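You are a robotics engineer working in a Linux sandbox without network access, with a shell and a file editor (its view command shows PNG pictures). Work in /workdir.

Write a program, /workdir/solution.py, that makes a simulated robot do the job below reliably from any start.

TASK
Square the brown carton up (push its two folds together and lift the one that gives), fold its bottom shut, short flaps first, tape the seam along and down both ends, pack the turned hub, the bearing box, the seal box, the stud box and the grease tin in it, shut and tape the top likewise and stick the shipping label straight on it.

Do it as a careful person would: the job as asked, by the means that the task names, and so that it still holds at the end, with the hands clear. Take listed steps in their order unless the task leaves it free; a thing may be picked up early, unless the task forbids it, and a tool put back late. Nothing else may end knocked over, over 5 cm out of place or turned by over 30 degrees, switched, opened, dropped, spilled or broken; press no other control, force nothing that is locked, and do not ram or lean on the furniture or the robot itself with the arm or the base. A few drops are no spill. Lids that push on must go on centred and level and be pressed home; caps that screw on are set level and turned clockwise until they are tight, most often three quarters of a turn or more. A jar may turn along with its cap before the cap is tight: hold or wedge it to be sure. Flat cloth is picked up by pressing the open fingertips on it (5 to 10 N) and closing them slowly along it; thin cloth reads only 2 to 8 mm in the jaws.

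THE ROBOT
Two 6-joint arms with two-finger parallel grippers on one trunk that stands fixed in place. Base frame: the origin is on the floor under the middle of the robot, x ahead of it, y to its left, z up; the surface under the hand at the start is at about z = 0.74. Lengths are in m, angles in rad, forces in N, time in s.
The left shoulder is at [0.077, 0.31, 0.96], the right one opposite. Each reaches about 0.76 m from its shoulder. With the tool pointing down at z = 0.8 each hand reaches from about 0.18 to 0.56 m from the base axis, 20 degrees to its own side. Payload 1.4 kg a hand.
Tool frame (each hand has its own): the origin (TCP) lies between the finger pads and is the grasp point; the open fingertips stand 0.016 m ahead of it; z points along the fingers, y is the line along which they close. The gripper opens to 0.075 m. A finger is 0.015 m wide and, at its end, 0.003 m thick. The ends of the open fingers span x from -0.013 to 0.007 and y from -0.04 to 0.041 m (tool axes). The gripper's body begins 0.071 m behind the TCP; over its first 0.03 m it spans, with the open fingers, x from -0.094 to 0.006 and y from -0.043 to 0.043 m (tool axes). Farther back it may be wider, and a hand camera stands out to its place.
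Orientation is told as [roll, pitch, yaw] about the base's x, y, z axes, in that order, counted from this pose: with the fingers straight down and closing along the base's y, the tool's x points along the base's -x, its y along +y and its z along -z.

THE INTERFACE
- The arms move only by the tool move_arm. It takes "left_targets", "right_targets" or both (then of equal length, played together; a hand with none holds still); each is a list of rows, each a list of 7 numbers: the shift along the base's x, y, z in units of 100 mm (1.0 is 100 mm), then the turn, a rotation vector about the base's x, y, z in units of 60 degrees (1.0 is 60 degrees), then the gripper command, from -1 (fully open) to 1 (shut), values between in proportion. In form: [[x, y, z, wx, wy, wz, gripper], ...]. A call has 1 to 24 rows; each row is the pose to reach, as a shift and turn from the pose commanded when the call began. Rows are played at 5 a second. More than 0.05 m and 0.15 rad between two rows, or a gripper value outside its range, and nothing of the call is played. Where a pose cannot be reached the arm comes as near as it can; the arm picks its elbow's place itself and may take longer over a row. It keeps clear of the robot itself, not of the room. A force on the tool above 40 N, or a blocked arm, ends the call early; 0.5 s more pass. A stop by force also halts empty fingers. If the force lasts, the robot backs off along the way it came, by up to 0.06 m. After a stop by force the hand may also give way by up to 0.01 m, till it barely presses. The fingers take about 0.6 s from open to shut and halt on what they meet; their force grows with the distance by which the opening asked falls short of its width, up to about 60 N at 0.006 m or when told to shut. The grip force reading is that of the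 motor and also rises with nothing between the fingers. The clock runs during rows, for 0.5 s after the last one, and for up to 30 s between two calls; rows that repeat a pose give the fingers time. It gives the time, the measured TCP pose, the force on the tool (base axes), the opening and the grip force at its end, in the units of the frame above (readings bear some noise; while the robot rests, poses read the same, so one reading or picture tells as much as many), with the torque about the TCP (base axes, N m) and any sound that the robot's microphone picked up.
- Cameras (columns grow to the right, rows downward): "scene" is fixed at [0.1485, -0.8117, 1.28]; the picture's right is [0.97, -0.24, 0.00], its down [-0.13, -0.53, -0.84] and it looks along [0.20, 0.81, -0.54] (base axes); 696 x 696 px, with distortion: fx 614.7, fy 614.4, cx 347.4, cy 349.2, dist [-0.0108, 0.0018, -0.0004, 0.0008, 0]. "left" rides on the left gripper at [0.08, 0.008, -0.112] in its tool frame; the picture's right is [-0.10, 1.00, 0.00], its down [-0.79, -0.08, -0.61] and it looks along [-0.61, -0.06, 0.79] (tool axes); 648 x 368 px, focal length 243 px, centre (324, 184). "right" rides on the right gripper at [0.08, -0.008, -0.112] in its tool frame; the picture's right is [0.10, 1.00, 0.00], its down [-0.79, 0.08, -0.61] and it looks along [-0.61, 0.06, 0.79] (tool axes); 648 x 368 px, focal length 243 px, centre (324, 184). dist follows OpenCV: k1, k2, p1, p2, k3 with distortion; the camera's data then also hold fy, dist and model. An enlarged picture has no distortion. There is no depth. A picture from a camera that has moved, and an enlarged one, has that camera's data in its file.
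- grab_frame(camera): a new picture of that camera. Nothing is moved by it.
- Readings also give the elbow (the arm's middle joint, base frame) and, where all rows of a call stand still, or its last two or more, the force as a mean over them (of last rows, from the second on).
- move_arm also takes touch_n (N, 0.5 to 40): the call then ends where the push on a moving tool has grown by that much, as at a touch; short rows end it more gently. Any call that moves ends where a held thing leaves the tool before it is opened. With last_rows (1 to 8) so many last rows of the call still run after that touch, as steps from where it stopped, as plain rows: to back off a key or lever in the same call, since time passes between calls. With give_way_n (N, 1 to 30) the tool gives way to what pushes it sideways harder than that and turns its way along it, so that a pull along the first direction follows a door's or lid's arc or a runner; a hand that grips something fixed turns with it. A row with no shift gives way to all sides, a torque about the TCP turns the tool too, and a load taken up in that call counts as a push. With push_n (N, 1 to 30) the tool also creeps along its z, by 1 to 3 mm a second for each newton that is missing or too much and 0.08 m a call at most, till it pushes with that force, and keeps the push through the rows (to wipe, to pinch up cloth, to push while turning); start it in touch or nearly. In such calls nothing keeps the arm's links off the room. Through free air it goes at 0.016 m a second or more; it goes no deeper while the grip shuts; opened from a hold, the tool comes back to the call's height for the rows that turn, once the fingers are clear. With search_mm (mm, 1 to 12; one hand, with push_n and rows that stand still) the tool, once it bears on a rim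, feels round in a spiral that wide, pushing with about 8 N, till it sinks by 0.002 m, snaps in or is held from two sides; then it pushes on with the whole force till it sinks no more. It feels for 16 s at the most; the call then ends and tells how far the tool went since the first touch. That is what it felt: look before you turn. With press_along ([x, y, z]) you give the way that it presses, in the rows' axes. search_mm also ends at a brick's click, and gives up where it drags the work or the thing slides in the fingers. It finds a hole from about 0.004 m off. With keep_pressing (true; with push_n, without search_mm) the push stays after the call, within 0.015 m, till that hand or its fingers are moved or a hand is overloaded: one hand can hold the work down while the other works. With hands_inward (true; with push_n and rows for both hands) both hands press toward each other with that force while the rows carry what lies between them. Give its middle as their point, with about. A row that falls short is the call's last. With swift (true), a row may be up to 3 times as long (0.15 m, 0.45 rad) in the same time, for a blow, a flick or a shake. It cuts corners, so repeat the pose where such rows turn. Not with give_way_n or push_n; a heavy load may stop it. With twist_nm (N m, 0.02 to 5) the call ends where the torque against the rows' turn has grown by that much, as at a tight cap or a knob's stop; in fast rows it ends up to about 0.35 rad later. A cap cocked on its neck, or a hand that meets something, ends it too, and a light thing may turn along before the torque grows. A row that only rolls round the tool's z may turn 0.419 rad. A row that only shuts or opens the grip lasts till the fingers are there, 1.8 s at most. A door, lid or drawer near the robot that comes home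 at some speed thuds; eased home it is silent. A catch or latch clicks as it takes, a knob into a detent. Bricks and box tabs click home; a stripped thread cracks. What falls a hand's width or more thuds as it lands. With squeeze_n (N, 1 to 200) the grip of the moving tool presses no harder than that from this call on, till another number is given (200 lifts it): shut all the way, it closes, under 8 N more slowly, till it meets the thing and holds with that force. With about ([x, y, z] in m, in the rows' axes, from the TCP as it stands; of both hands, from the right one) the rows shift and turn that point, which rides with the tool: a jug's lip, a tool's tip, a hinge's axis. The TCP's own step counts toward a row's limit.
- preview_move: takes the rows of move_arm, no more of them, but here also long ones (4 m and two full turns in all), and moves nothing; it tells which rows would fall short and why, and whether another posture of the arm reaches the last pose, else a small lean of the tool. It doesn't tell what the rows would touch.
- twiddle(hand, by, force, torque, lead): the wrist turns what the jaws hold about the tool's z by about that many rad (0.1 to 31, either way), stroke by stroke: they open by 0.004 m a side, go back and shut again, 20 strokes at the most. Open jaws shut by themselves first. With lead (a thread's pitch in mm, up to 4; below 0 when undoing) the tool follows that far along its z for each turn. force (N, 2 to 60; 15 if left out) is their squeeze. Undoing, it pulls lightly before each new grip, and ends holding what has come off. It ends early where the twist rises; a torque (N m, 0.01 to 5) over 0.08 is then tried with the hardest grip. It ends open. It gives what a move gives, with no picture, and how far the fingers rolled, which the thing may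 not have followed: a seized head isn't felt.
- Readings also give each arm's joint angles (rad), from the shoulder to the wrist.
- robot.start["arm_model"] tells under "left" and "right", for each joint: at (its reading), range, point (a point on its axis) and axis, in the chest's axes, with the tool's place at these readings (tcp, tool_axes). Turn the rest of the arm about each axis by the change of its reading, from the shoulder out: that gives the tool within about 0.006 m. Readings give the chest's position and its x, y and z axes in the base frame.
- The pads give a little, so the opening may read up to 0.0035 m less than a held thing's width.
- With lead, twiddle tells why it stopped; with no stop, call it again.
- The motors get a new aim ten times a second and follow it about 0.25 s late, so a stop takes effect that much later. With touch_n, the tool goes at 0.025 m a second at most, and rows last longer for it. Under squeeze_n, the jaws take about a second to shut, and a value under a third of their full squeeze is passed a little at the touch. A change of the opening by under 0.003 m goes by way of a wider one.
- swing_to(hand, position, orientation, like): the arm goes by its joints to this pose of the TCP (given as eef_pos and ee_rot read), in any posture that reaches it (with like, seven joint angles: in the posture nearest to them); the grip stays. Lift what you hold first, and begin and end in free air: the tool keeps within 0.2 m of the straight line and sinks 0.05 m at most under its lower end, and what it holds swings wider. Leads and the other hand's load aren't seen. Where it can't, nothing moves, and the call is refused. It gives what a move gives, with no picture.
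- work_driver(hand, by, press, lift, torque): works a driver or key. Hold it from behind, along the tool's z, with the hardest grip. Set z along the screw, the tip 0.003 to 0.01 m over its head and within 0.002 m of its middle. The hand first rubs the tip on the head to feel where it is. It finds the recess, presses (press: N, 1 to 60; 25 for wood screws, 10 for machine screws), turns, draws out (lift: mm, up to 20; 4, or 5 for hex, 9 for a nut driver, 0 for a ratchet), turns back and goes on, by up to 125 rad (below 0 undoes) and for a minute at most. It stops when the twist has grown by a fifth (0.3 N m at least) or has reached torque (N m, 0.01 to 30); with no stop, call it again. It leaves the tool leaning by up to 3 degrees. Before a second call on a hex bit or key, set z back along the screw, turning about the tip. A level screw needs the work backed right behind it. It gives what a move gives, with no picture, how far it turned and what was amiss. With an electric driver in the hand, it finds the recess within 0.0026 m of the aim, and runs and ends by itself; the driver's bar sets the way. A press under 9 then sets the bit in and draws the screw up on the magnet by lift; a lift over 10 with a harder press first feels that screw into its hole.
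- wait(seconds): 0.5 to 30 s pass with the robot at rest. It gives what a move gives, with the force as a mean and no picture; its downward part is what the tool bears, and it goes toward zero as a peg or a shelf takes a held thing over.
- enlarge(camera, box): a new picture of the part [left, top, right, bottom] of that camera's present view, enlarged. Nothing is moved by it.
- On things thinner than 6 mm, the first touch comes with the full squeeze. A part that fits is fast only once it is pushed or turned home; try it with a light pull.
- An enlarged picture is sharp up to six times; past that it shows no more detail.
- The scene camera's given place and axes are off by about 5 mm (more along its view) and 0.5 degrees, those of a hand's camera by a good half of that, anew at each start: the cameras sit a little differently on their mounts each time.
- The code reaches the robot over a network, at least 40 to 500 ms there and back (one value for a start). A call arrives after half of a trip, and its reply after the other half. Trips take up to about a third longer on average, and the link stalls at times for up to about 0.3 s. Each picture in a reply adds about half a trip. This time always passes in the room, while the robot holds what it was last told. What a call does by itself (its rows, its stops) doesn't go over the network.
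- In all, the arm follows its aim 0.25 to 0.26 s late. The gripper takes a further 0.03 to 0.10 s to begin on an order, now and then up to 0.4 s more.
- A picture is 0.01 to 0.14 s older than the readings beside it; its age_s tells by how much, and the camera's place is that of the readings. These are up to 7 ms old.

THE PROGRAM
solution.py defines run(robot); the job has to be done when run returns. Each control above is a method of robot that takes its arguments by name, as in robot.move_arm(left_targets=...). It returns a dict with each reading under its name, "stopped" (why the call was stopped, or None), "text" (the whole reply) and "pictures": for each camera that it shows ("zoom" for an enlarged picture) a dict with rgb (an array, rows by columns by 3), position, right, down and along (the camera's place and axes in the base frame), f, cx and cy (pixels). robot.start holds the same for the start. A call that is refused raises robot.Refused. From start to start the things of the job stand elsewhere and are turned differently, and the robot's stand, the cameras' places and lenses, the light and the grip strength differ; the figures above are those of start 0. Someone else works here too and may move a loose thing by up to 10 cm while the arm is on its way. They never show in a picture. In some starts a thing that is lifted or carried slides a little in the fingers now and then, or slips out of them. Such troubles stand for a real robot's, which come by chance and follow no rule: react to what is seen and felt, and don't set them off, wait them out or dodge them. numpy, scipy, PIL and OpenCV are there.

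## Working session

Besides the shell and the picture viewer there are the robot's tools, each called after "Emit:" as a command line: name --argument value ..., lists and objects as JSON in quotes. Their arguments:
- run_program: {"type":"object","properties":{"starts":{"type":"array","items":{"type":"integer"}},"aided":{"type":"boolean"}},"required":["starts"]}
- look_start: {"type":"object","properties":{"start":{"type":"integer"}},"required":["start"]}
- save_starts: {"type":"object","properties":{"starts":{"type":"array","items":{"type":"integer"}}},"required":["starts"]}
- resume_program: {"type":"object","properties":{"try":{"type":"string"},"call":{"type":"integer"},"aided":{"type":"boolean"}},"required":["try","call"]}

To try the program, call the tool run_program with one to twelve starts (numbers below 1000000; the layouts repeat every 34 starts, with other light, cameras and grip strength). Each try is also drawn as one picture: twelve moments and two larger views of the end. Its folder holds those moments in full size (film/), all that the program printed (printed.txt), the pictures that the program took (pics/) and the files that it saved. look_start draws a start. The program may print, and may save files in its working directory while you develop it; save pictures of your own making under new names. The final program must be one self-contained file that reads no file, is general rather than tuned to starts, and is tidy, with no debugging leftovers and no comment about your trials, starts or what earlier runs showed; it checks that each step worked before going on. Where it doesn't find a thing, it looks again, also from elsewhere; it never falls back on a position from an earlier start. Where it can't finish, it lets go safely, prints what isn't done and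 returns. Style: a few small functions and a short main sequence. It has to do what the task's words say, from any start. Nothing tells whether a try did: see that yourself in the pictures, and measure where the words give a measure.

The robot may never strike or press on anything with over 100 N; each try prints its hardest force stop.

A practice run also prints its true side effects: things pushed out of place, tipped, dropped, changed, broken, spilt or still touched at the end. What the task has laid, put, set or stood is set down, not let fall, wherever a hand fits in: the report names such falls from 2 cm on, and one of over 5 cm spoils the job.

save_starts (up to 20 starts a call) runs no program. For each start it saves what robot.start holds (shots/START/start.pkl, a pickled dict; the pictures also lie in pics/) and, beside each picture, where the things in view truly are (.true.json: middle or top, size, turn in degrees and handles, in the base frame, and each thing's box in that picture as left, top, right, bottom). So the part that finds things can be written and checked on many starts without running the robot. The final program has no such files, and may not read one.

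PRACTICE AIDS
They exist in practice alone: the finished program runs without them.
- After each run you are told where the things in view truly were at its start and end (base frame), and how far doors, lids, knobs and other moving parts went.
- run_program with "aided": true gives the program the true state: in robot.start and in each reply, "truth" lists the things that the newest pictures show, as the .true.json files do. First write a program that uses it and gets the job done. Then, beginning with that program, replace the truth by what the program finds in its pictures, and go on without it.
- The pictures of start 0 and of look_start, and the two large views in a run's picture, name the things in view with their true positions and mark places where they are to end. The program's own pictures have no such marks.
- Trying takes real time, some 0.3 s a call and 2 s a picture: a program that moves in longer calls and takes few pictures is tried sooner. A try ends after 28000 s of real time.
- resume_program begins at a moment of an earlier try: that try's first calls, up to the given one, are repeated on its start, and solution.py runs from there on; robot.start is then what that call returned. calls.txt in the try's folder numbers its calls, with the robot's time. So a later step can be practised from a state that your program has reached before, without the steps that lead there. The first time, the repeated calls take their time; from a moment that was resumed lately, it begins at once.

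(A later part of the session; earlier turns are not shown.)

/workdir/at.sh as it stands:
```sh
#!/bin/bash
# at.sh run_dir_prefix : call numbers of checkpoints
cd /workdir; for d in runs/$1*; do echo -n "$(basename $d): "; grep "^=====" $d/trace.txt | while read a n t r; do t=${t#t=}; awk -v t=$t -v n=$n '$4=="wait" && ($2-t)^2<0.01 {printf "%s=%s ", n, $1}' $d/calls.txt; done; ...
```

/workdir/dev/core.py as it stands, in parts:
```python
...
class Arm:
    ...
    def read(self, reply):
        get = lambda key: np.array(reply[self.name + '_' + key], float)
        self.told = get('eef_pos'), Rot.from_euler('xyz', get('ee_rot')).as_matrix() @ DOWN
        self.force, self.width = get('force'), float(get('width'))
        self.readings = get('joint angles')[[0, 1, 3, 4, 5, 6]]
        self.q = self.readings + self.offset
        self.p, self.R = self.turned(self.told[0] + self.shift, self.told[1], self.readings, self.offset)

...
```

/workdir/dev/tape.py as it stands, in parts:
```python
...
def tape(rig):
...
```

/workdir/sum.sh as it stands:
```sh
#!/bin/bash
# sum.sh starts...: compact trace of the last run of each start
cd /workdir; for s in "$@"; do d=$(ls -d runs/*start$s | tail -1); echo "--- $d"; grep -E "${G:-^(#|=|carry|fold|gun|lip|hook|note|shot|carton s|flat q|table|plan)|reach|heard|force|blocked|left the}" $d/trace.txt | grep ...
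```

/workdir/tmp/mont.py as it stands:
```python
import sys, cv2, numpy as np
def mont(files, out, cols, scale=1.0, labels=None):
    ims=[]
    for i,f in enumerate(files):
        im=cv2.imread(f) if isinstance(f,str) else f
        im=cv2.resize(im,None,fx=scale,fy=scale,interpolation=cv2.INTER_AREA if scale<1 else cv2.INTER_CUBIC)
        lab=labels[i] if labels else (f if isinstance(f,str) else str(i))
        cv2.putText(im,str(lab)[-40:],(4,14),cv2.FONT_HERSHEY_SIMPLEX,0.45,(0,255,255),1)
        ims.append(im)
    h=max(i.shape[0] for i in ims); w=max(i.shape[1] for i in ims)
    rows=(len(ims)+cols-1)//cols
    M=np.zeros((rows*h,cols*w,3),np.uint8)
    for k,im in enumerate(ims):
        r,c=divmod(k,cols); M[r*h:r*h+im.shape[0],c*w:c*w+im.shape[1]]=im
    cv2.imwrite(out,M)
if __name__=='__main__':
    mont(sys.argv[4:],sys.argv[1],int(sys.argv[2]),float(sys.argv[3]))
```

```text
truly, at the start (base frame, m): brown carton middle [0.438, -0.192, 0.742], turned -60.0 degrees; turned hub middle [0.43, 0.167, 0.755], turned -26.0 degrees; brown carton inside top [0.404, -0.212, 0.818], turned -60.0 degrees; bearing box middle [0.51, 0.074, 0.75], turned 50.0 degrees; seal box middle [0.573, 0.223, 0.751], turned -3.0 degrees; stud box middle [0.415, -0.011, 0.754], turned -107.0 degrees; grease tin middle [0.438, 0.271, 0.753], turned -179.0 degrees; shipping label middle [0.621, 0.076, 0.815], turned -107.0 degrees; brown carton left bottom flap middle [0.354, -0.206, 0.748], turned to 0.0 degrees (shut 90.0, open 0.0); brown carton front bottom flap middle [0.365, -0.234, 0.742], turned to 0.0 degrees (shut 90.0, open 0.0); brown carton left wall middle [0.423, -0.166, 0.748], turned to 2.0 degrees (shut 90.0, open 0.0); brown carton left top flap middle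 [0.492, -0.126, 0.748], turned to 0.0 degrees (shut 90.0, open 0.0); brown carton front top flap middle [0.51, -0.15, 0.742], turned to 0.0 degrees (shut 90.0, open 0.0); brown carton back bottom flap middle [0.44, -0.364, 0.751], turned to 0.0 degrees (shut 90.0, open 0.0); brown carton back wall middle [0.513, -0.322, 0.751], turned to 178.0 degrees (shut 90.0, open 0.0); brown carton right bottom flap middle [0.459, -0.388, 0.744], turned to -0.0 degrees (shut 90.0, open 0.0)
truly, at the end (base frame, m): brown carton middle [0.517, -0.044, 0.848], turned -96.0 degrees; turned hub middle [0.43, 0.167, 0.755], turned -26.0 degrees; brown carton inside top [0.44, -0.067, 0.815], turned -96.0 degrees; seal box middle [0.573, 0.223, 0.751], turned -3.0 degrees; stud box middle [0.523, 0.315, 0.754], turned -180.0 degrees; grease tin middle [0.438, 0.271, 0.753], turned -179.0 degrees; shipping label middle [0.621, 0.076, 0.815], turned -107.0 degrees; brown carton left top flap middle [0.449, 0.102, 0.808], turned to -40.7 degrees (shut 90.0, open 0.0); brown carton left wall middle [0.448, 0.036, 0.773], turned to 87.5 degrees (shut 90.0, open 0.0); brown carton back top flap middle [0.363, 0.017, 0.906], turned to -1.5 degrees (shut 90.0, open 0.0); brown carton back wall middle [0.363, -0.04, 0.845], turned to 92.5 degrees (shut 90.0, open 0.0); brown carton front top flap middle [0.517, 0.013, 0.909], turned to 1.0 degrees (shut 90.0, open 0.0); brown carton back bottom flap middle [0.401, -0.074, 0.813], turned to 89.8 degrees (shut 90.0, open 0.0); brown carton front bottom flap middle [0.479, -0.073, 0.813], turned to 89.9 degrees (shut 90.0, open 0.0); brown carton right bottom flap middle [0.433, -0.121, 0.862], turned to 89.7 degrees (shut 90.0, open 0.0);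 brown carton right wall middle [0.432, -0.12, 0.919], turned to 87.5 degrees (shut 90.0, open 0.0)
truly, parts that move: brown carton left bottom flap turns from 90 (shut) to 0 (open) degrees: 0 at the start, 0 to 146.2 on the way, 89.7 at the end; brown carton front bottom flap turns from 90 (shut) to 0 (open) degrees: 0 at the start, -1 to 90.4 on the way, 89.9 at the end; brown carton left wall turns from 90 (shut) to 0 (open) degrees: 2 at the start, 2 to 92.4 on the way, 87.5 at the end; brown carton left top flap turns from 90 (shut) to 0 (open) degrees: 0 at the start, -79.5 to 4.8 on the way, -40.7 at the end; brown carton front top flap turns from 90 (shut) to 0 (open) degrees: 0 at the start, -0.2 to 2.6 on the way, 1 at the end; brown carton back bottom flap turns from 90 (shut) to 0 (open) degrees: 0 at the start, 0 to 90.3 on the way, 89.8 at the end; brown carton back wall turns from 90 (shut) to 0 (open) degrees: 178 at the start, 45 to 178 on the way, 92.5 at the end; brown carton right bottom flap turns from 90 (shut) to 0 (open) degrees: -0 at the start, -0 to 151.7 on the way, 89.7 at the end
FAIL pack Upset('right hand out of reach, approached as far as the arm can')

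start 186: the program ran to its end; ended at 284 s after 179 calls; force stops 0; side effects: none; picture: runs/064_start186/film.png
truly, at the start (base frame, m): brown carton middle [0.334, -0.207, 0.742], turned -96.0 degrees; turned hub middle [0.271, 0.147, 0.755], turned 102.0 degrees; brown carton inside top [0.295, -0.203, 0.818], turned -96.0 degrees; bearing box middle [0.281, 0.067, 0.75], turned 176.0 degrees; seal box middle [0.406, 0.213, 0.751], turned 108.0 degrees; stud box middle [0.384, 0.005, 0.754], turned -124.0 degrees; grease tin middle [0.292, 0.25, 0.753], turned 143.0 degrees; shipping label middle [0.517, 0.152, 0.815], turned -102.0 degrees; brown carton left wall middle [0.337, -0.177, 0.748], turned to 2.0 degrees (shut 90.0, open 0.0); brown carton left bottom flap middle [0.258, -0.169, 0.748], turned to 0.0 degrees (shut 90.0, open 0.0); brown carton front bottom flap middle [0.251, -0.198, 0.742], turned to 0.0 degrees (shut 90.0, open 0.0); brown carton left top flap middle [0.417, -0.184, 0.748], turned to 0.0 degrees (shut 90.0, open 0.0); brown carton front top flap middle [0.418, -0.215, 0.742], turned to 0.0 degrees (shut 90.0, open 0.0); brown carton back wall middle [0.32, -0.356, 0.751], turned to 178.0 degrees (shut 90.0, open 0.0); brown carton back bottom flap middle [0.236, -0.347, 0.751], turned to 0.0 degrees (shut 90.0, open 0.0); brown carton back top flap middle [0.403, -0.364, 0.751], turned to 0.0 degrees (shut 90.0, open 0.0)
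truly, at the end (base frame, m): brown carton middle [0.334, -0.207, 0.742], turned -96.0 degrees; turned hub middle [0.271, 0.147, 0.755], turned 102.0 degrees; brown carton inside top [0.295, -0.203, 0.818], turned -96.0 degrees; bearing box middle [0.281, 0.067, 0.75], turned 176.0 degrees; seal box middle [0.406, 0.213, 0.751], turned 108.0 degrees; stud box middle [0.379, 0.119, 0.754], turned -178.0 degrees; grease tin middle [0.292, 0.25, 0.753], turned 143.0 degrees; shipping label middle [0.517, 0.152, 0.815], turned -102.0 degrees; brown carton back wall middle [0.32, -0.356, 0.751], turned to 178.0 degrees (shut 90.0, open 0.0); brown carton back top flap middle [0.403, -0.364, 0.751], turned to 0.0 degrees (shut 90.0, open 0.0); brown carton right wall middle [0.317, -0.386, 0.744], turned to 2.0 degrees (shut 90.0, open 0.0); brown carton right top flap middle [0.396, -0.394, 0.744], turned to -0.0 degrees (shut 90.0, open 0.0); brown carton back bottom flap middle [0.236, -0.347, 0.751], turned to 0.0 degrees (shut 90.0, open 0.0); brown carton right bottom flap middle [0.237, -0.378, 0.744], turned to -0.0 degrees (shut 90.0, open 0.0); brown carton front top flap middle [0.418, -0.215, 0.742], turned to 0.0 degrees (shut 90.0, open 0.0); brown carton left wall middle [0.337, -0.177, 0.748], turned to 2.0 degrees (shut 90.0, open 0.0)
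truly, parts that move: brown carton left wall turns from 90 (shut) to 0 (open) degrees: 2 at the start, 2 to 2 on the way, 2 at the end; brown carton left bottom flap turns from 90 (shut) to 0 (open) degrees: 0 at the start, 0 to 0 on the way, 0 at the end; brown carton front bottom flap turns from 90 (shut) to 0 (open) degrees: 0 at the start, 0 to 0 on the way, 0 at the end; brown carton left top flap turns from 90 (shut) to 0 (open) degrees: 0 at the start, 0 to 0 on the way, 0 at the end; brown carton front top flap turns from 90 (shut) to 0 (open) degrees: 0 at the start, 0 to 0 on the way, 0 at the end; brown carton back wall turns from 90 (shut) to 0 (open) degrees: 178 at the start, 178 to 178 on the way, 178 at the end; brown carton back bottom flap turns from 90 (shut) to 0 (open) degrees: 0 at the start, 0 to 0 on the way, 0 at the end; brown carton back top flap turns from 90 (shut) to 0 (open) degrees: 0 at the start, 0 to 0 on the way, 0 at the end
FAIL square Stuck('could not square the carton up')

start 188: the program ran to its end; ended at 665 s after 362 calls; force stops 0; side effects: none; picture: runs/064_start188/film.png
truly, at the start (base frame, m): brown carton middle [0.445, -0.283, 0.742], turned -91.0 degrees; turned hub middle [0.355, 0.15, 0.755], turned 4.0 degrees; brown carton inside top [0.405, -0.283, 0.818], turned -91.0 degrees; bearing box middle [0.372, -0.126, 0.75], turned -40.0 degrees; seal box middle [0.487, -0.094, 0.751], turned -146.0 degrees; stud box middle [0.546, 0.077, 0.754], turned 35.0 degrees; grease tin middle [0.43, 0.089, 0.753], turned -5.0 degrees; shipping label middle [0.618, -0.04, 0.815], turned -90.0 degrees; brown carton left bottom flap middle [0.365, -0.252, 0.748], turned to 0.0 degrees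 (shut 90.0, open 0.0); brown carton front bottom flap middle [0.361, -0.283, 0.742], turned to 0.0 degrees (shut 90.0, open 0.0); brown carton left wall middle [0.445, -0.253, 0.748], turned to 2.0 degrees (shut 90.0, open 0.0); brown carton left top flap middle [0.525, -0.254, 0.748], turned to 0.0 degrees (shut 90.0, open 0.0); brown carton front top flap middle [0.529, -0.284, 0.742], turned to 0.0 degrees (shut 90.0, open 0.0); brown carton back bottom flap middle [0.359, -0.432, 0.751], turned to 0.0 degrees (shut 90.0, open 0.0); brown carton back wall middle [0.443, -0.433, 0.751], turned to 178.0 degrees (shut 90.0, open 0.0); brown carton right bottom flap middle [0.363, -0.463, 0.744], turned to -0.0 degrees (shut 90.0, open 0.0)
truly, at the end (base frame, m): brown carton middle [0.413, -0.232, 0.861], turned -37.0 degrees; turned hub middle [0.355, 0.15, 0.755], turned 4.0 degrees; bearing box middle [0.38, 0.238, 0.75], turned -1.0 degrees; seal box middle [0.457, 0.18, 0.751], turned -90.0 degrees; stud box middle [0.546, 0.077, 0.754], turned 35.0 degrees; grease tin middle [0.43, 0.089, 0.753], turned -5.0 degrees; shipping label middle [0.618, -0.04, 0.815], turned -90.0 degrees; brown carton front bottom flap middle [0.43, -0.209, 0.932], turned to 48.5 degrees (shut 90.0, open 0.0); brown carton right bottom flap middle [0.517, -0.212, 0.903], turned to 89.7 degrees (shut 90.0, open 0.0); brown carton left bottom flap middle [0.405, -0.132, 0.902], turned to 91.1 degrees (shut 90.0, open 0.0); brown carton back bottom flap middle [0.491, -0.136, 0.93], turned to 53.3 degrees (shut 90.0, open 0.0); brown carton right wall middle [0.547, -0.235, 0.861], turned to 88.0 degrees (shut 90.0, open 0.0); brown carton front top flap middle [0.413, -0.231,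 0.778], turned to 1.2 degrees (shut 90.0, open 0.0); brown carton left wall middle [0.375, -0.108, 0.861], turned to 88.0 degrees (shut 90.0, open 0.0); brown carton back wall middle [0.509, -0.112, 0.861], turned to 92.0 degrees (shut 90.0, open 0.0); brown carton right top flap middle [0.547, -0.236, 0.782], turned to -0.0 degrees (shut 90.0, open 0.0)
truly, parts that move: brown carton left bottom flap turns from 90 (shut) to 0 (open) degrees: 0 at the start, 0 to 152 on the way, 91.1 at the end; brown carton front bottom flap turns from 90 (shut) to 0 (open) degrees: 0 at the start, -1.3 to 84.8 on the way, 48.5 at the end; brown carton left wall turns from 90 (shut) to 0 (open) degrees: 2 at the start, 2 to 135 on the way, 88 at the end; brown carton left top flap turns from 90 (shut) to 0 (open) degrees: 0 at the start, 0 to 0 on the way, 0 at the end; brown carton front top flap turns from 90 (shut) to 0 (open) degrees: 0 at the start, 0 to 4 on the way, 1.2 at the end; brown carton back bottom flap turns from 90 (shut) to 0 (open) degrees: 0 at the start, -1.5 to 90.3 on the way, 53.3 at the end; brown carton back wall turns from 90 (shut) to 0 (open) degrees: 178 at the start, 45 to 178 on the way, 92 at the end; brown carton right bottom flap turns from 90 (shut) to 0 (open) degrees: -0 at the start, -0 to 148.7 on the way, 89.7 at the end
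FAIL tape Stuck('the tape gun is not to be seen')

start 189: the program ran to its end; ended at 1268 s after 717 calls; force stops 0; side effects: none; picture: runs/064_start189/film.png
truly, at the start (base frame, m): brown carton middle [0.4, -0.175, 0.742], turned -90.0 degrees; turned hub middle [0.557, -0.091, 0.755], turned -29.0 degrees; brown carton inside top [0.36, -0.175, 0.818], turned -90.0 degrees; bearing box middle [0.255, 0.256, 0.75], turned 76.0 degrees; seal box middle [0.27, 0.089, 0.751], turned 177.0 degrees; stud box middle [0.431, 0.074, 0.754], turned 144.0 degrees; grease tin middle [0.488, 0.173, 0.753], turned 130.0 degrees; shipping label middle [0.518, 0.06, 0.815], turned -90.0 degrees; brown carton left bottom flap middle [0.32, -0.145, 0.748], turned to 0.0 degrees (shut 90.0, open 0.0); brown carton front bottom flap middle [0.316, -0.175, 0.742], turned to 0.0 degrees (shut 90.0, open 0.0); brown carton left wall middle [0.4, -0.145, 0.748], turned to 2.0 degrees (shut 90.0, open 0.0); brown carton back bottom flap middle [0.316, -0.325, 0.751], turned to 0.0 degrees (shut 90.0, open 0.0); brown carton left top flap middle [0.48, -0.145, 0.748], turned to 0.0 degrees (shut 90.0, open 0.0); brown carton front top flap middle [0.484, -0.175, 0.742], turned to 0.0 degrees (shut 90.0, open 0.0); brown carton back wall middle [0.4, -0.325, 0.751], turned to 178.0 degrees (shut 90.0, open 0.0); brown carton right bottom flap middle [0.32, -0.355, 0.744], turned to -0.0 degrees (shut 90.0, open 0.0)
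truly, at the end (base frame, m): brown carton middle [0.429, -0.227, 0.861], turned -36.0 degrees; turned hub middle [0.359, 0.122, 0.755], turned -19.0 degrees; brown carton inside top [0.474, -0.165, 0.901], turned -36.0 degrees; bearing box middle [0.255, 0.256, 0.75], turned 76.0 degrees; seal box middle [0.27, 0.089, 0.751], turned 177.0 degrees; stud box middle [0.363, 0.201, 0.754], turned -180.0 degrees; grease tin middle [0.488, 0.173, 0.753], turned 130.0 degrees; shipping label middle [0.518, 0.06, 0.815], turned -90.0 degrees; brown carton front bottom flap middle [0.451, -0.197, 0.907], turned to 90.3 degrees (shut 90.0, open 0.0); brown carton right bottom flap middle [0.533, -0.207, 0.903], turned to 90.2 degrees (shut 90.0, open 0.0); brown carton left bottom flap middle [0.42, -0.128, 0.902], turned to 91.1 degrees (shut 90.0, open 0.0); brown carton back bottom flap middle [0.502, -0.138, 0.907], turned to 90.3 degrees (shut 90.0, open 0.0); brown carton front top flap middle [0.429, -0.227, 0.778], turned to 1.6 degrees (shut 90.0, open 0.0); brown carton right wall middle [0.563, -0.23, 0.861], turned to 87.4 degrees (shut 90.0, open 0.0); brown carton left wall middle [0.39, -0.104, 0.861], turned to 87.4 degrees (shut 90.0, open 0.0); brown carton back wall middle [0.524, -0.107, 0.861], turned to 92.6 degrees (shut 90.0, open 0.0)
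truly, parts that move: brown carton left bottom flap turns from 90 (shut) to 0 (open) degrees: 0 at the start, -1.1 to 151.5 on the way, 91.1 at the end; brown carton front bottom flap turns from 90 (shut) to 0 (open) degrees: 0 at the start, -0.1 to 90.4 on the way, 90.3 at the end; brown carton left wall turns from 90 (shut) to 0 (open) degrees: 2 at the start, 2 to 92.4 on the way, 87.4 at the end; brown carton back bottom flap turns from 90 (shut) to 0 (open) degrees: 0 at the start, 0 to 90.3 on the way, 90.3 at the end; brown carton left top flap turns from 90 (shut) to 0 (open) degrees: 0 at the start, 0 to 0 on the way, 0 at the end; brown carton front top flap turns from 90 (shut) to 0 (open) degrees: 0 at the start, -1.2 to 3.7 on the way, 1.6 at the end; brown carton back wall turns from 90 (shut) to 0 (open) degrees: 178 at the start, 45 to 178 on the way, 92.6 at the end; brown carton right bottom flap turns from 90 (shut) to 0 (open) degrees: -0 at the start, -0 to 149.5 on the way, 90.2 at the end
FAIL tape Stuck('could not tape the seam')

start 190: the program ran to its end; ended at 1331 s after 852 calls; force stops 0; side effects: none; picture: runs/064_start190/film.png
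truly, at the start (base frame, m): brown carton middle [0.499, -0.267, 0.742], turned -80.0 degrees; turned hub middle [0.631, 0.13, 0.755], turned -32.0 degrees; brown carton inside top [0.46, -0.274, 0.818], turned -80.0 degrees; bearing box middle [0.393, -0.032, 0.75], turned -70.0 degrees; seal box middle [0.451, 0.218, 0.751], turned -168.0 degrees; stud box middle [0.49, -0.05, 0.754], turned -127.0 degrees; grease tin middle [0.489, 0.056, 0.753], turned -107.0 degrees; shipping label middle [0.599, -0.015, 0.815], turned -97.0 degrees; brown carton left bottom flap middle [0.415, -0.251, 0.748], turned to 0.0 degrees (shut 90.0, open 0.0); brown carton front bottom flap middle [0.416, -0.282, 0.742], turned to 0.0 degrees (shut 90.0, open 0.0); brown carton left wall middle [0.493, -0.237, 0.748], turned to 2.0 degrees (shut 90.0, open 0.0); brown carton back bottom flap middle [0.442, -0.429, 0.751], turned to 0.0 degrees (shut 90.0, open 0.0); brown carton right bottom flap middle [0.451, -0.458, 0.744], turned to -0.0 degrees (shut 90.0, open 0.0); brown carton left top flap middle [0.572, -0.223, 0.748], turned to 0.0 degrees (shut 90.0, open 0.0); brown carton back wall middle [0.525, -0.415, 0.751], turned to 178.0 degrees (shut 90.0, open 0.0); brown carton front top flap middle [0.581, -0.252, 0.742], turned to 0.0 degrees (shut 90.0, open 0.0)
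truly, at the end (base frame, m): brown carton middle [0.499, -0.105, 0.787], turned -85.0 degrees; bearing box middle [0.429, -0.18, 0.757], turned 94.0 degrees; stud box middle [0.406, 0.201, 0.754], turned -180.0 degrees; grease tin middle [0.458, 0.102, 0.753], turned -142.0 degrees; shipping label middle [0.599, -0.015, 0.815], turned -97.0 degrees; brown carton left top flap middle [0.412, 0.016, 0.86], turned to -36.8 degrees (shut 90.0, open 0.0); brown carton left wall middle [0.414, -0.007, 0.787], turned to 87.6 degrees (shut 90.0, open 0.0); brown carton left bottom flap middle [0.419, -0.045, 0.746], turned to 89.8 degrees (shut 90.0, open 0.0); brown carton front top flap middle [0.499, -0.105, 0.871], turned to 0.8 degrees (shut 90.0, open 0.0); brown carton back top flap middle [0.347, -0.123, 0.871], turned to 0.0 degrees (shut 90.0, open 0.0); brown carton back wall middle [0.347, -0.123, 0.787], turned to 92.4 degrees (shut 90.0, open 0.0); label feeder middle [0.631, -0.019, 0.777], turned -97.0 degrees; brown carton front bottom flap middle [0.461, -0.108, 0.742], turned to 90.1 degrees (shut 90.0, open 0.0); brown carton back bottom flap middle [0.385, -0.12, 0.742], turned to 90.0 degrees (shut 90.0, open 0.0); brown carton right bottom flap middle [0.427, -0.182, 0.746], turned to 89.8 degrees (shut 90.0, open 0.0); brown carton right wall middle [0.431, -0.22, 0.787], turned to 87.6 degrees (shut 90.0, open 0.0)
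truly, parts that move: brown carton left bottom flap turns from 90 (shut) to 0 (open) degrees: 0 at the start, 0 to 151.6 on the way, 89.8 at the end; brown carton front bottom flap turns from 90 (shut) to 0 (open) degrees: 0 at the start, -5.5 to 90.4 on the way, 90.1 at the end; brown carton left wall turns from 90 (shut) to 0 (open) degrees: 2 at the start, 2 to 129.9 on the way, 87.6 at the end; brown carton back bottom flap turns from 90 (shut) to 0 (open) degrees: 0 at the start, 0 to 90.4 on the way, 90 at the end; brown carton right bottom flap turns from 90 (shut) to 0 (open) degrees: -0 at the start, -0 to 153.4 on the way, 89.8 at the end; brown carton left top flap turns from 90 (shut) to 0 (open) degrees: 0 at the start, -83 to 5.8 on the way, -36.8 at the end; brown carton back wall turns from 90 (shut) to 0 (open) degrees: 178 at the start, 45 to 178 on the way, 92.4 at the end; brown carton front top flap turns from 90 (shut) to 0 (open) degrees: 0 at the start, -5.4 to 2.8 on the way, 0.8 at the end
FAIL pack Stuck('could not move the carton')

start 193: the program ran to its end; ended at 2317 s after 1181 calls; force stops 2, the hardest at 40 N; side effects: none; picture: runs/064_start193/film.png
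truly, at the start (base frame, m): brown carton middle [0.474, -0.109, 0.742], turned -97.0 degrees; turned hub middle [0.505, 0.188, 0.755], turned 17.0 degrees; brown carton inside top [0.435, -0.104, 0.818], turned -97.0 degrees; bearing box middle [0.313, 0.044, 0.75], turned -51.0 degrees; seal box middle [0.394, 0.201, 0.751], turned -96.0 degrees; stud box middle [0.455, 0.097, 0.754], turned 57.0 degrees; grease tin middle [0.474, 0.32, 0.753], turned -84.0 degrees; shipping label middle [0.584, 0.057, 0.815], turned -91.0 degrees; brown carton back bottom flap middle [0.372, -0.247, 0.751], turned to 0.0 degrees (shut 90.0, open 0.0); brown carton front bottom flap middle [0.391, -0.098, 0.742], turned to 0.0 degrees (shut 90.0, open 0.0); brown carton right bottom flap middle [0.372, -0.277, 0.744], turned to -0.0 degrees (shut 90.0, open 0.0); brown carton left bottom flap middle [0.399, -0.069, 0.748], turned to 0.0 degrees (shut 90.0, open 0.0); brown carton back wall middle [0.455, -0.258, 0.751], turned to 178.0 degrees (shut 90.0, open 0.0); brown carton right wall middle [0.451, -0.288, 0.744], turned to 2.0 degrees (shut 90.0, open 0.0); brown carton left wall middle [0.478, -0.079, 0.748], turned to 2.0 degrees (shut 90.0, open 0.0); brown carton back top flap middle [0.538, -0.268, 0.751], turned to 0.0 degrees (shut 90.0, open 0.0)
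truly, at the end (base frame, m): brown carton middle [0.499, -0.14, 0.788], turned -71.0 degrees; turned hub middle [0.391, -0.178, 0.758], turned -129.0 degrees; bearing box middle [0.444, -0.241, 0.757], turned -78.0 degrees; seal box middle [0.409, -0.101, 0.758], turned 109.0 degrees; stud box middle [0.44, -0.176, 0.76], turned -84.0 degrees; grease tin middle [0.427, -0.116, 0.782], turned 34.0 degrees; shipping label middle [0.585, 0.058, 0.815], turned -91.0 degrees; brown carton right top flap middle [0.464, -0.276, 0.867], turned to -11.6 degrees (shut 90.0, open 0.0); brown carton back top flap middle [0.358, -0.194, 0.871], turned to 5.1 degrees (shut 90.0, open 0.0); brown carton right wall middle [0.461, -0.269, 0.788], turned to 87.5 degrees (shut 90.0, open 0.0); brown carton back wall middle [0.355, -0.195, 0.787], turned to 92.5 degrees (shut 90.0, open 0.0); brown carton front top flap middle [0.499, -0.139, 0.871], turned to -1.0 degrees (shut 90.0, open 0.0); brown carton right bottom flap middle [0.448, -0.233, 0.746], turned to 89.7 degrees (shut 90.0, open 0.0); brown carton back bottom flap middle [0.391, -0.183, 0.742], turned to 89.9 degrees (shut 90.0, open 0.0); brown carton left top flap middle [0.39, -0.06, 0.867], turned to -10.7 degrees (shut 90.0, open 0.0); brown carton left wall middle [0.392, -0.066, 0.788], turned to 87.5 degrees (shut 90.0, open 0.0)
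truly, parts that move: brown carton back bottom flap turns from 90 (shut) to 0 (open) degrees: 0 at the start, -1.2 to 90.4 on the way, 89.9 at the end; brown carton front bottom flap turns from 90 (shut) to 0 (open) degrees: 0 at the start, -0.1 to 90.4 on the way, 89.9 at the end; brown carton right bottom flap turns from 90 (shut) to 0 (open) degrees: -0 at the start, -0 to 148.8 on the way, 89.7 at the end; brown carton left bottom flap turns from 90 (shut) to 0 (open) degrees: 0 at the start, 0 to 152.1 on the way, 89.7 at the end; brown carton back wall turns from 90 (shut) to 0 (open) degrees: 178 at the start, 45 to 178 on the way, 92.5 at the end; brown carton right wall turns from 90 (shut) to 0 (open) degrees: 2 at the start, 2 to 135 on the way, 87.5 at the end; brown carton left wall turns from 90 (shut) to 0 (open) degrees: 2 at the start, 2 to 91.4 on the way, 87.5 at the end; brown carton back top flap turns from 90 (shut) to 0 (open) degrees: 0 at the start, -0.9 to 16.8 on the way, 5.1 at the end
FAIL short2 Stuck('could not fold the short flaps')
```

```bash
cd /workdir
./at.sh 064; for s in 171 189 188; do G='^(=====|note|plan)|leant|left the|reach|blocked|force' V='^note [0-9]+ [0-9]+ r' W=170 P=0 T=16 ./sum.sh $s; done
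```

```text
064_start171: room=22 square=80 stand=148 short=183 long=213 tape=254 
064_start175: room=22 square=168 stand=234 short=251 long=315 tape=379 flip=818 pack=868 short2=1097 long2=1115 
064_start179: room=22 square=59 stand=130 short=196 
064_start181: room=22 square=55 stand=119 short=154 long=187 tape=230 flip=333 pack=380 short2=630 long2=648 tape2=691 label=793 home=853 park=870 end=874 
064_start183: room=22 square=53 stand=117 short=136 long=151 tape=192 flip=310 pack=361 
064_start184: room=22 square=86 stand=155 
064_start185: room=22 square=80 stand=150 short=167 long=185 tape=228 flip=554 pack=590 
064_start186: room=22 square=55 
064_start188: room=22 square=75 stand=141 short=228 long=246 tape=288 
064_start189: room=22 square=94 stand=159 short=194 long=262 tape=306 
064_start190: room=22 square=153 stand=221 short=256 long=273 tape=351 flip=468 pack=502 
064_start193: room=22 square=37 stand=102 short=166 long=235 tape=313 flip=419 pack=468 short2=1059 
--- runs/064_start171
===== short t=255.30 cpu 25 23:06:22
===== long t=299.10 cpu 28 23:07:24
===== tape t=357.40 cpu 31 23:08:43
note tape [22 21 22 22 22  0  0  0 11 23]
note tape [11 12 12]
note tape [1 0 0]
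note tape [22 22 22 22 22 21 21  0  9 23]
note tape [12 11 12]
note tape [0 0 0]
note tape [22 22 22 22 21 21 21 22 22 22]
note tape [13 13 12]
note tape [0 0 0]
note tape [22 22 22 21 21 21 21 22 23 23]
note tape [13 12 11]
note tape [17  2  0]
note FAIL tape Stuck('could not tape the seam') [('until', 1226)]
--- runs/064_start189
===== short t=341.10 cpu 26 23:07:57
===== long t=468.80 cpu 34 23:10:40
===== tape t=548.40 cpu 40 23:12:10
note tape [21 20 20 20 20 20 20 20 20 21]
note tape [12 11 10]
note tape [11  1  0]
note tape [21 20 21 20 20 20 20 20 21 21]
note tape [12 12 10]
note tape [13  0  0]
note tape [21 21 21 20 20 20 20 20 21 21]
note tape [12 11 11]
note tape [11  0  0]
note tape [20 20 20 20 20 20 20 20 21 21]
note tape [12 11 10]
note tape [17  1  0]
note FAIL tape Stuck('could not tape the seam') [('until', 1226)]
--- runs/064_start188
===== room t=47.40 cpu 11 23:02:20
plan 0.51,-0.29,-120 e0.07 | 0.45,-0.17,-75 e0.06 | 0.46,-0.18,-42 e0.06 |
===== square t=130.20 cpu 17 23:03:53
===== stand t=248.80 cpu 23 23:06:46
===== short t=417.50 cpu 42 23:10:27
===== long t=452.70 cpu 45 23:11:09
===== tape t=528.70 cpu 50 23:12:35
R t567 at 553,-332,1031 e 9,-31,22 d 28,23,-29 F -1,1,-1 w0.0 c160/49 stopped in row 19 (right hand): the held thing left the tool; the commanded pose is now the measured
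note tape the seam stopped in row 19 (right hand): the held thing left the tool; the commanded pose is now the measured one
note FAIL tape Stuck('the tape gun is not to be seen') [('until', 1221), ('step', 1752), ('take_gun', 1600), ('grip_gun', 1580), ('see_gun', 1012), ('seek', 986)]
```

```bash
cd /workdir; d=runs/064_start171; awk '/===== tape /{f=1} f' $d/trace.txt | grep -E "^(gun|shot|##|note|L)" | cut -c1-130 | sed -n '5,62p'
```

```text
L t393 at 408,-111,995 e 0,-2,1 d 0,0,0 F 1,-2,0 w74.9 c8/2 
L t394 at 409,-108,993 e 1,1,-2 d 0,0,0 F 2,-3,1 w74.9 c6/1 
L t395 at 409,-108,992 e 1,1,-2 d 0,0,0 F 0,0,0 w74.9 c5/1 
L t398 at 406,-104,922 e -3,5,-9 d 2,1,0 F 2,-3,8 w66.0 c59/12 
L t399 at 406,-102,912 e -2,7,-10 d 2,2,0 F 0,0,10 w51.5 c81/16 
L t400 at 405,-104,911 e -4,4,0 d 1,1,-1 F 0,1,15 w30.7 c89/17 
## 321 0.468,-0.154,-39 w86 [90 90 87 90] err 3,5,-0 bbf=90 fbf=90 lbf=91 lw=87 rbf=90
gun in hand q0.58 [2.063 0.814 4.014] [-1.2    1.082 -0.799] err [ 4. -2.  3.]
gun [116.  -3. -54.] [ 8.  1. -3.] 
gun [116.  -3. -43.] [ 5. -1. -5.] rip
gun [115.  -1. -14.] [ 5. -1. -5.] rip
gun [113.  -0.   9.] [-2. -1. -5.] 
gun [85.  2. 15.] [ 1.  0. -4.] 
L t412 at 405,-104,911 e -5,2,-1 d 1,1,0 F -4,4,14 w30.6 c89/17 
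gun [88. -2. 12.] [ 1.  1. -0.] 
gun [86. -3. 11.] [-0. -0.  2.] rip
gun [63.  1. 11.] [3. 3. 4.] 
gun [32.  1. 11.] [3. 2. 4.] 
gun [ 0. -0. 11.] [3. 1. 3.] 
shot 340 half bbf=90 fbf=90 lbf=91 lw=87 rbf=90
L t422 at 522,-43,960 e 2,0,0 d 0,0,0 F 4,-2,1 w0.0 c3/3 
gun [-32.  -2.  12.] [ 2. -0.  2.] snap, rip
gun [-49.  -2.  12.] [1. 0. 4.] rip
gun [-73.  -3.  13.] [-0.  1.  5.] 
gun [-90.  -1.  12.] [ 1. -0.  3.] rip
gun [-97.   0.  12.] [ 1. -1.  1.] rip
gun [-107.   10.   23.] [-0. -1. -4.] 
gun [-127.    0.   14.] [ 2. -3. -4.] 
L t436 at 456,-116,934 e 4,2,-1 d 0,0,0 F -4,2,0 w0.0 c1/3 
L t437 at 453,-117,929 e 1,1,-5 d 0,0,0 F 0,0,0 w0.0 c5/2 
L t438 at 453,-117,936 e 0,0,1 d 0,0,0 F 5,-2,1 w0.0 c3/2 
L t441 at 449,-115,910 e -3,3,0 d 1,1,0 F 0,1,16 w0.0 c88/15 
shot 354 steady bbf=90 fbf=90 lbf=91 lw=87 rbf=90
gun [-130.    4.   -1.] [ 1. -1. -3.] 
gun [-126.    0.  -13.] [ 0. -1. -3.] 
gun [-118.   -2.  -15.] [-4. -1. -4.] 
L t445 at 448,-115,910 e -4,3,0 d 1,2,0 F 1,-1,13 w0.0 c86/17 
gun [-115.   -1.  -14.] [-8.  1. -4.] 
gun [-116.    2.  -25.] [-7.  0. -2.] 
gun [-116.    2.  -37.] [-6.  1. -2.] 
gun [-115.    2.  -44.] [-6.  2. -4.] 
shot 363 finish bbf=90 fbf=90 lbf=91 lw=87 rbf=90
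gun [-116.    1.  -57.] [-5. -0. -4.] snap
gun [-120.    6.  -50.] [-5. -1. -3.] 
L t454 at 449,-115,910 e -3,3,0 d 1,1,0 F -4,3,12 w0.0 c88/15 
gun [-145.  -10.  -65.] [ 0.  1. -5.] 
gun [-176.   -2.  -34.] [ 2. -2. -6.] 
gun [-178.    1.   27.] [-0. -1. -5.] 
L t460 at 450,-118,968 e -2,-1,9 d -1,0,0 F -2,1,-1 w0.0 c5/3 
## 373 0.467,-0.154,-39 w86 [86 90 88 90] err 2,7,-0 bbf=90 fbf=90 lbf=91 lw=87 rbf=90
L t464 at 363,357,1019 e 3,-3,-1 d 0,0,0 F 0,0,0 w75.2 c3/2 
gun in hand q0.53 [-0.445 -1.615 -2.071] [ 0.415 -0.395  0.636] err [ 4. -4.  7.]
L t496 at 392,-4,1000 e -3,2,1 d 1,0,0 F 2,-2,2 w0.0 c5/2 
## 397 0.466,-0.155,-39 w86 [87 90 88 90] err 3,7,-0 bbf=90 fbf=90 lbf=91 lw=87 rbf=90
shot 400_right
note tape [22 21 22 22 22  0  0  0 11 23]
note tape [11 12 12]
note tape [1 0 0]
```

```bash
cd /workdir; d=runs/064_start171/pics; ls $d | grep -E "^(340|363|39[89]|400)_" ; grep -B0 -E "^shot [0-9]+_right" runs/064_start171/trace.txt runs/064_start189/trace.txt; python3 tmp/mont.py tmp/a.png 3 0.75 $d/340_*.png $d/363_*.png $d/398_*.png $d/399_*.png $d/400_*.png
```

```text
340_zoom.json
340_zoom.png
363_zoom.json
363_zoom.png
398_zoom.json
398_zoom.png
399_left.json
399_left.png
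400_right.json
400_right.png
runs/064_start171/trace.txt:shot 400_right
--
runs/064_start171/trace.txt:shot 509_right
--
runs/064_start171/trace.txt:shot 611_right
--
runs/064_start171/trace.txt:shot 712_right
--
runs/064_start189/trace.txt:shot 454_right
--
runs/064_start189/trace.txt:shot 560_right
--
runs/064_start189/trace.txt:shot 668_right
--
runs/064_start189/trace.txt:shot 772_right
```

View /workdir/tmp/a.png

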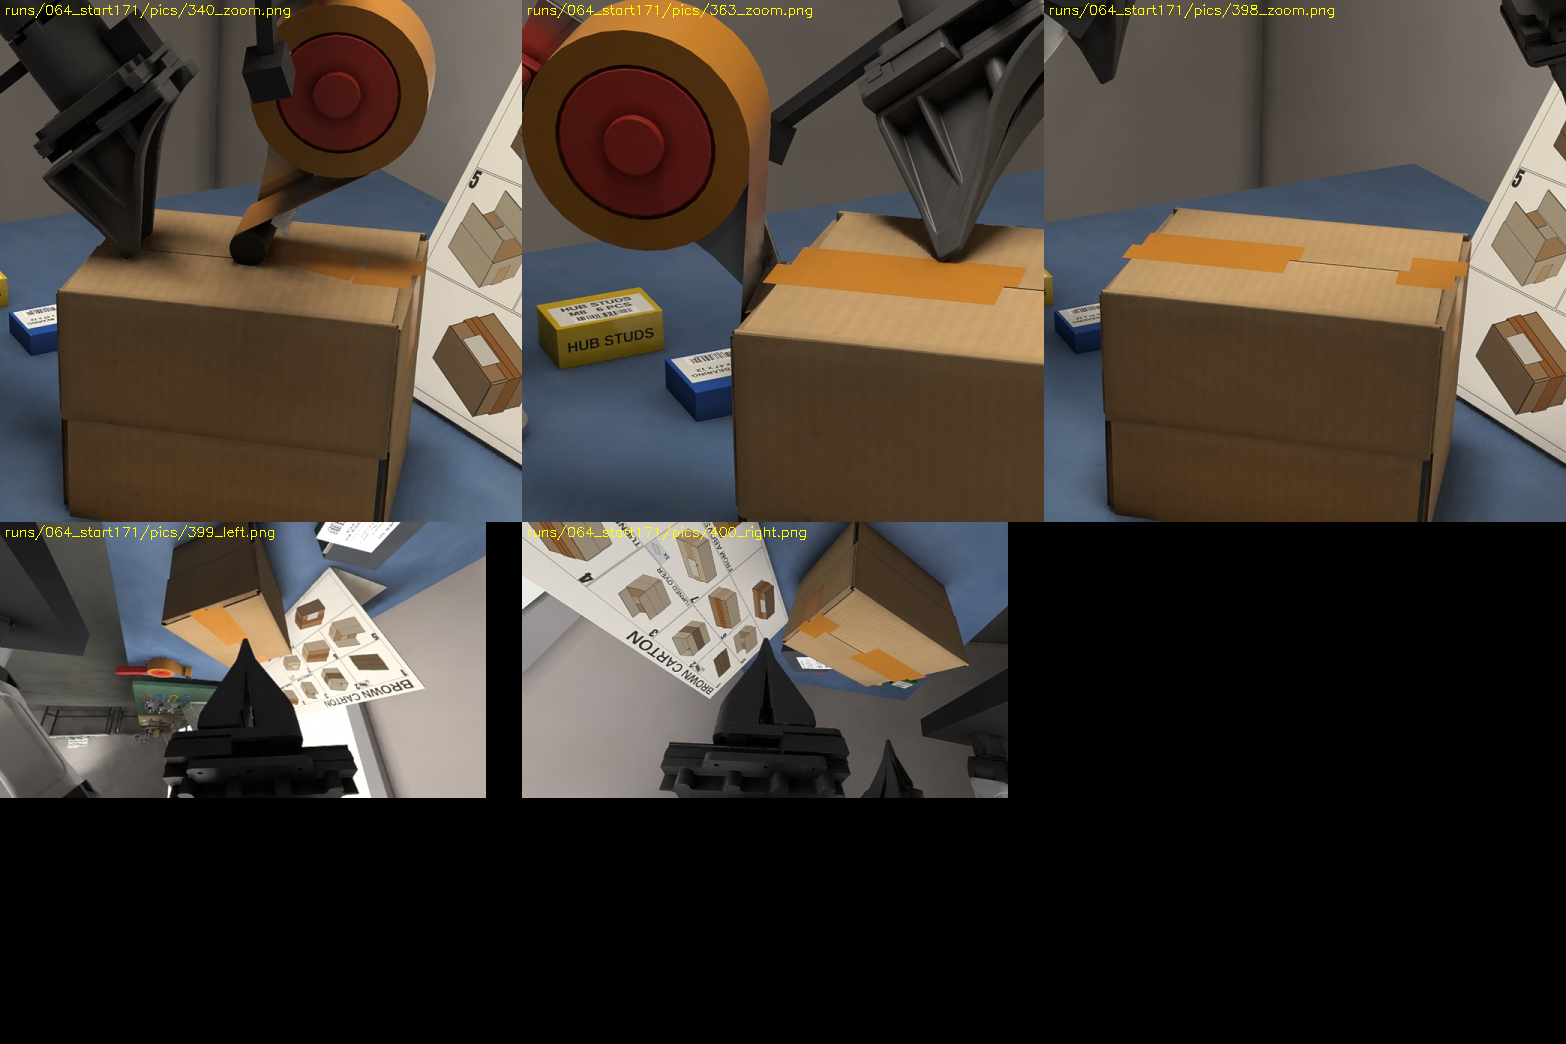

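```bash
cd /workdir; cat > tmp/f4.py <<'E'
import glob,re,sys,numpy as np
def passes(d):
    t=open(d+'/trace.txt').read(); out=[]; cur=[]; inh=''; car=''
    for l in t.split('\n'):
        if l.startswith('gun in hand') and not cur: inh=l[12:]
        if l.startswith('## ') and not cur: car=l.split()[2]+' '+' '.join(l.split('err')[1].split()[:1]) if 'err' in l else ''
        m=re.match(r'gun \[(.*?)\] \[(.*?)\] ?(.*)',l)
        if m: cur.append((np.array(m[1].split(),float),np.array(m[2].split(),float),m[3]))
        if l.startswith('note tape [') and cur: out.append([cur,inh,car,[]]); cur=[]
        if l.startswith('note tape [') and out and len(out[-1][3])<3: out[-1][3].append(np.array(l[11:-1].split(),float))
    return out
if __name__=='__main__':
  a,b=int(sys.argv[2]),int(sys.argv[3])
  for d in sorted(glob.glob('runs/'+sys.argv[1])):
    for cur,inh,car,res in passes(d):
        if len(cur)!=27: continue
        r=' '.join(''.join('#' if x>3 else '.' for x in v) for v in res)
        print(d[5:].replace('_start','/'),r,car,'|',' '.join('%d,%d,%d/%d,%d%s'%(*p,f[0],f[2],''.join(w.strip()[0] for w in s.split(',') if w)) for p,f,s in cur[a:b]))
E
python3 tmp/f4.py '06[34]_*' 16 24
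```

```text
(no output)
```

```bash
cd /workdir; sed -i 's/if len(cur)!=27: continue/if len(cur)<26: continue/' tmp/f4.py; python3 - <<'E'
import sys; sys.path.insert(0,'tmp')
from f4 import *
print([len(p[0]) for p in passes('runs/064_start171')])
E
python3 tmp/f4.py '06[234]_*' 16 24
```

```text
[29, 29, 29, 29]
062/102 ........## ... ... 0.401,-0.177,-47 0,4,-0 | -127,0,15/1,-4 -129,0,-2/1,-3 -126,-1,-14/-1,-3 -109,-8,-11/-2,-5 -106,-7,-13/-6,-3 -106,0,-26/-6,-3 -106,1,-38/-6,-3 -106,3,-49/-8,-6
062/102 ########## ### ### 0.404,-0.181,-48 -1,3,0 | -129,1,13/2,-4 -131,1,-2/0,-4 -125,-1,-13/-1,-4 -113,-4,-12/-1,-3 -111,-6,-15/-8,-3r -111,0,-27/-7,-3 -111,1,-38/-6,-4 -111,2,-47/-7,-3
062/102 ########## .## ### 0.407,-0.181,-51 2,-2,0 | -126,-3,14/1,-3 -126,-2,-3/0,-4 -125,-1,-13/-1,-4 -110,-7,-11/-4,-6r -107,-6,-14/-7,-2 -108,0,-29/-6,-2 -108,1,-38/-6,-2 -108,2,-49/-6,-6
062/102 ########## ### ### 0.410,-0.183,-51 3,-2,-0 | -128,-4,11/3,-5 -130,1,-2/1,-4 -125,0,-14/4,-3 -116,-4,-14/-4,-5r -113,-14,-20/-7,-4 -114,11,-20/-5,-2 -111,-6,-39/-5,-3 -107,5,-45/-4,-5
062/108 ########## ### ### 0.443,-0.198,-40 5,0,-0 | -127,0,11/1,-3 -129,2,-1/-1,-4 -125,-1,-13/0,-4 -121,1,-13/-5,-3r -118,1,-12/-7,-4 -118,2,-26/-7,-3r -118,2,-38/-7,-3 -118,1,-47/-8,-3r
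062/119 ########## ### ### 0.478,-0.133,-35 0,3,-0 | -128,2,15/0,-2 -129,3,-1/0,-4 -126,0,-13/0,-4 -115,-3,-13/-1,-3r -113,-3,-14/-8,-2r -112,-1,-26/-7,0 -113,1,-37/-7,-1 -112,3,-46/-7,-4
063/139 ########## ### #.. 0.463,-0.174,-40 4,3,0 | -128,2,11/1,-4 -129,3,0/0,-2 -127,0,-13/-1,-2 -122,1,-14/-3,-5r -120,0,-14/-7,-4 -120,1,-26/-7,0 -120,1,-38/-6,-3 -119,3,-45/-8,-4
063/144 ########## ### ### 0.455,-0.162,-38 3,1,-1 | -129,1,10/1,-4 -130,1,0/1,-3 -126,0,-13/1,-3 -114,-2,-10/-6,-3r -112,-3,-12/-7,-4r -112,-2,-26/-6,-2 -112,0,-39/-7,-3r -111,2,-46/-8,-4
063/144 ########## ### ### 0.460,-0.175,-42 6,-5,-1 | -130,0,12/2,-3 -130,1,-2/0,-3 -124,0,-13/-1,-4 -115,-2,-13/-2,-2r -113,-3,-14/-6,-2r -114,-2,-27/-8,-2 -114,0,-38/-6,-2r -113,3,-47/-7,-4sr
064/171 #####...## ### ... 0.468,-0.154,-39 3,5,-0 | -127,0,14/2,-4 -130,4,-1/1,-3 -126,0,-13/0,-3 -118,-2,-15/-4,-4 -115,-1,-14/-8,-4 -116,2,-25/-7,-2 -116,2,-37/-6,-2 -115,2,-44/-6,-4
064/171 #######.## ### ... 0.469,-0.153,-39 3,4,-0 | -130,3,14/1,-6 -131,3,0/1,-2 -125,-1,-13/0,-4 -118,0,-13/-2,-3 -116,-1,-12/-7,-4 -116,1,-26/-7,-3 -116,1,-37/-6,-2 -115,2,-48/-8,-6
064/171 ########## ### ... 0.475,-0.151,-39 3,3,1 | -129,-1,10/0,-4 -130,3,0/0,-3 -126,0,-12/0,-4 -118,-2,-11/-4,-4 -116,0,-12/-7,-4 -116,2,-27/-8,-3 -116,2,-37/-7,-2 -115,2,-46/-8,-3
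064/171 ########## ### #.. 0.481,-0.148,-40 3,4,-0 | -128,1,11/2,-4 -131,3,-1/0,-2 -127,0,-13/0,-4 -118,-1,-14/-3,-3r -116,0,-12/-8,-4 -116,0,-25/-7,-3 -116,0,-37/-6,-3 -116,2,-44/-6,-3
064/175 ########## ### ... 0.446,-0.189,-36 2,-1,0 | -129,2,11/0,-3 -129,2,-1/0,-3 -125,-1,-13/0,-4 -121,0,-14/-5,-4 -119,-1,-14/-8,-3 -120,2,-28/-7,-2 -120,1,-39/-8,-2 -118,-1,-48/-8,-5
064/175 ########## ### ... 0.469,-0.197,-40 -1,-1,-0 | -128,-1,8/0,-5 -129,3,-1/0,-4 -126,0,-12/0,-3 -118,-4,-13/-4,-4 -117,-2,-14/-9,-3 -117,2,-27/-6,-2 -118,3,-38/-7,-2 -116,3,-47/-9,-2
064/175 ########## ### ... 0.475,-0.194,-41 0,-1,0 | -128,1,11/1,-4 -128,1,-2/0,-3 -126,0,-12/0,-3 -119,1,-12/-4,-2 -117,-1,-15/-5,-4 -118,1,-27/-7,-3 -118,2,-37/-7,-2 -117,2,-47/-8,-5
064/175 ########## ### ### 0.479,-0.192,-41 0,-1,-0 | -127,1,12/-1,-2 -131,3,-3/0,-3 -125,0,-14/0,-3 -118,-1,-13/-4,-4r -116,-1,-14/-8,-4 -117,1,-27/-6,-3r -117,2,-37/-6,-3 -116,2,-47/-6,-5
064/181 ########## ### ### 0.465,-0.152,-38 4,-3,1 | -127,2,13/1,-4 -130,3,0/0,-3 -126,0,-13/0,-3 -119,-1,-13/-5,-4r -117,-1,-12/-7,-3 -117,-1,-26/-6,-3r -118,1,-38/-8,-4 -116,4,-46/-8,-4r
064/181 ########## ### ### 0.457,-0.161,-41 4,-8,1 | -130,3,13/1,-2 -130,3,0/1,-4 -126,2,-12/-2,-3 -123,3,-14/-4,-4r -122,3,-13/-9,-4 -122,2,-27/-7,-2r -122,1,-37/-8,-2 -121,1,-49/-8,-4r
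064/183 ########## ### ### 0.461,-0.167,-40 1,-1,-0 | -129,0,12/2,-4 -130,2,-2/-1,-3 -125,0,-13/-1,-3 -118,0,-12/-3,-4r -116,0,-13/-9,-3 -116,0,-27/-7,-3r -116,1,-38/-7,-2 -115,0,-48/-6,-6r
064/185 ########## ### ... 0.460,-0.173,-38 -1,5,-0 | -127,-2,11/1,-5 -130,1,-2/0,-4 -126,0,-12/0,-3 -120,-3,-15/-5,-3 -108,-12,-14/-6,-3 -109,0,-19/-7,-3 -109,1,-35/-10,-3 -108,1,-51/-8,-4
064/185 ########## ### ### 0.470,-0.180,-36 -1,4,-0 | -125,0,15/2,-4 -128,2,-1/1,-4 -124,-1,-13/0,-3 -101,-15,-7/-1,-5 -99,-10,-14/-6,-5 -99,-2,-28/-4,-1 -99,0,-38/-5,-3 -98,2,-47/-6,-5
064/189 ########## ### #.. 0.466,-0.179,-36 5,-3,0 | -128,1,14/0,-3 -129,2,-2/-1,-3 -126,0,-12/0,-3 -121,4,-14/-2,-4r -119,2,-13/-8,-4 -120,1,-26/-7,-2 -119,1,-38/-6,-3 -119,0,-47/-7,-5
064/189 ########## ### #.. 0.471,-0.176,-36 5,-3,-0 | -129,4,14/0,-3 -129,2,-2/0,-3 -125,-1,-13/0,-3 -120,2,-14/-5,-6r -118,1,-13/-8,-3 -119,1,-27/-6,-3 -119,0,-37/-5,-1 -118,1,-46/-7,-6
064/189 ########## ### #.. 0.476,-0.174,-37 4,-3,-1 | -129,1,12/1,-4 -128,1,-2/-1,-2 -126,0,-14/0,-2 -121,2,-14/-4,-2r -119,1,-13/-7,-6 -119,1,-25/-7,-4 -119,1,-38/-7,-2 -118,1,-45/-7,-4
064/189 ########## ### #.. 0.480,-0.173,-37 3,-3,-1 | -129,3,14/1,-6 -128,1,-3/0,-4 -125,-1,-13/0,-4 -121,3,-15/-5,-4r -120,1,-14/-7,-5 -120,2,-26/-5,-1 -120,1,-38/-6,-1 -119,0,-45/-8,-5
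064/190 ########## ### ### 0.463,-0.160,-42 6,-3,0 | -129,2,12/2,-4 -130,2,-1/0,-5 -128,2,-12/-1,-4 -125,5,-13/-5,-4r -122,4,-13/-8,-2 -123,3,-27/-7,-3r -123,2,-36/-8,-2 -122,1,-46/-7,-2r
064/193 ########## ### ### 0.473,-0.174,-40 1,3,-1 | -128,-1,9/0,-3 -131,2,-1/0,-3 -125,-1,-13/0,-3 -110,-9,-10/-2,-3r -108,-6,-14/-6,-3r -109,-1,-26/-6,-4 -109,2,-37/-6,-3 -108,4,-47/-5,-3
```

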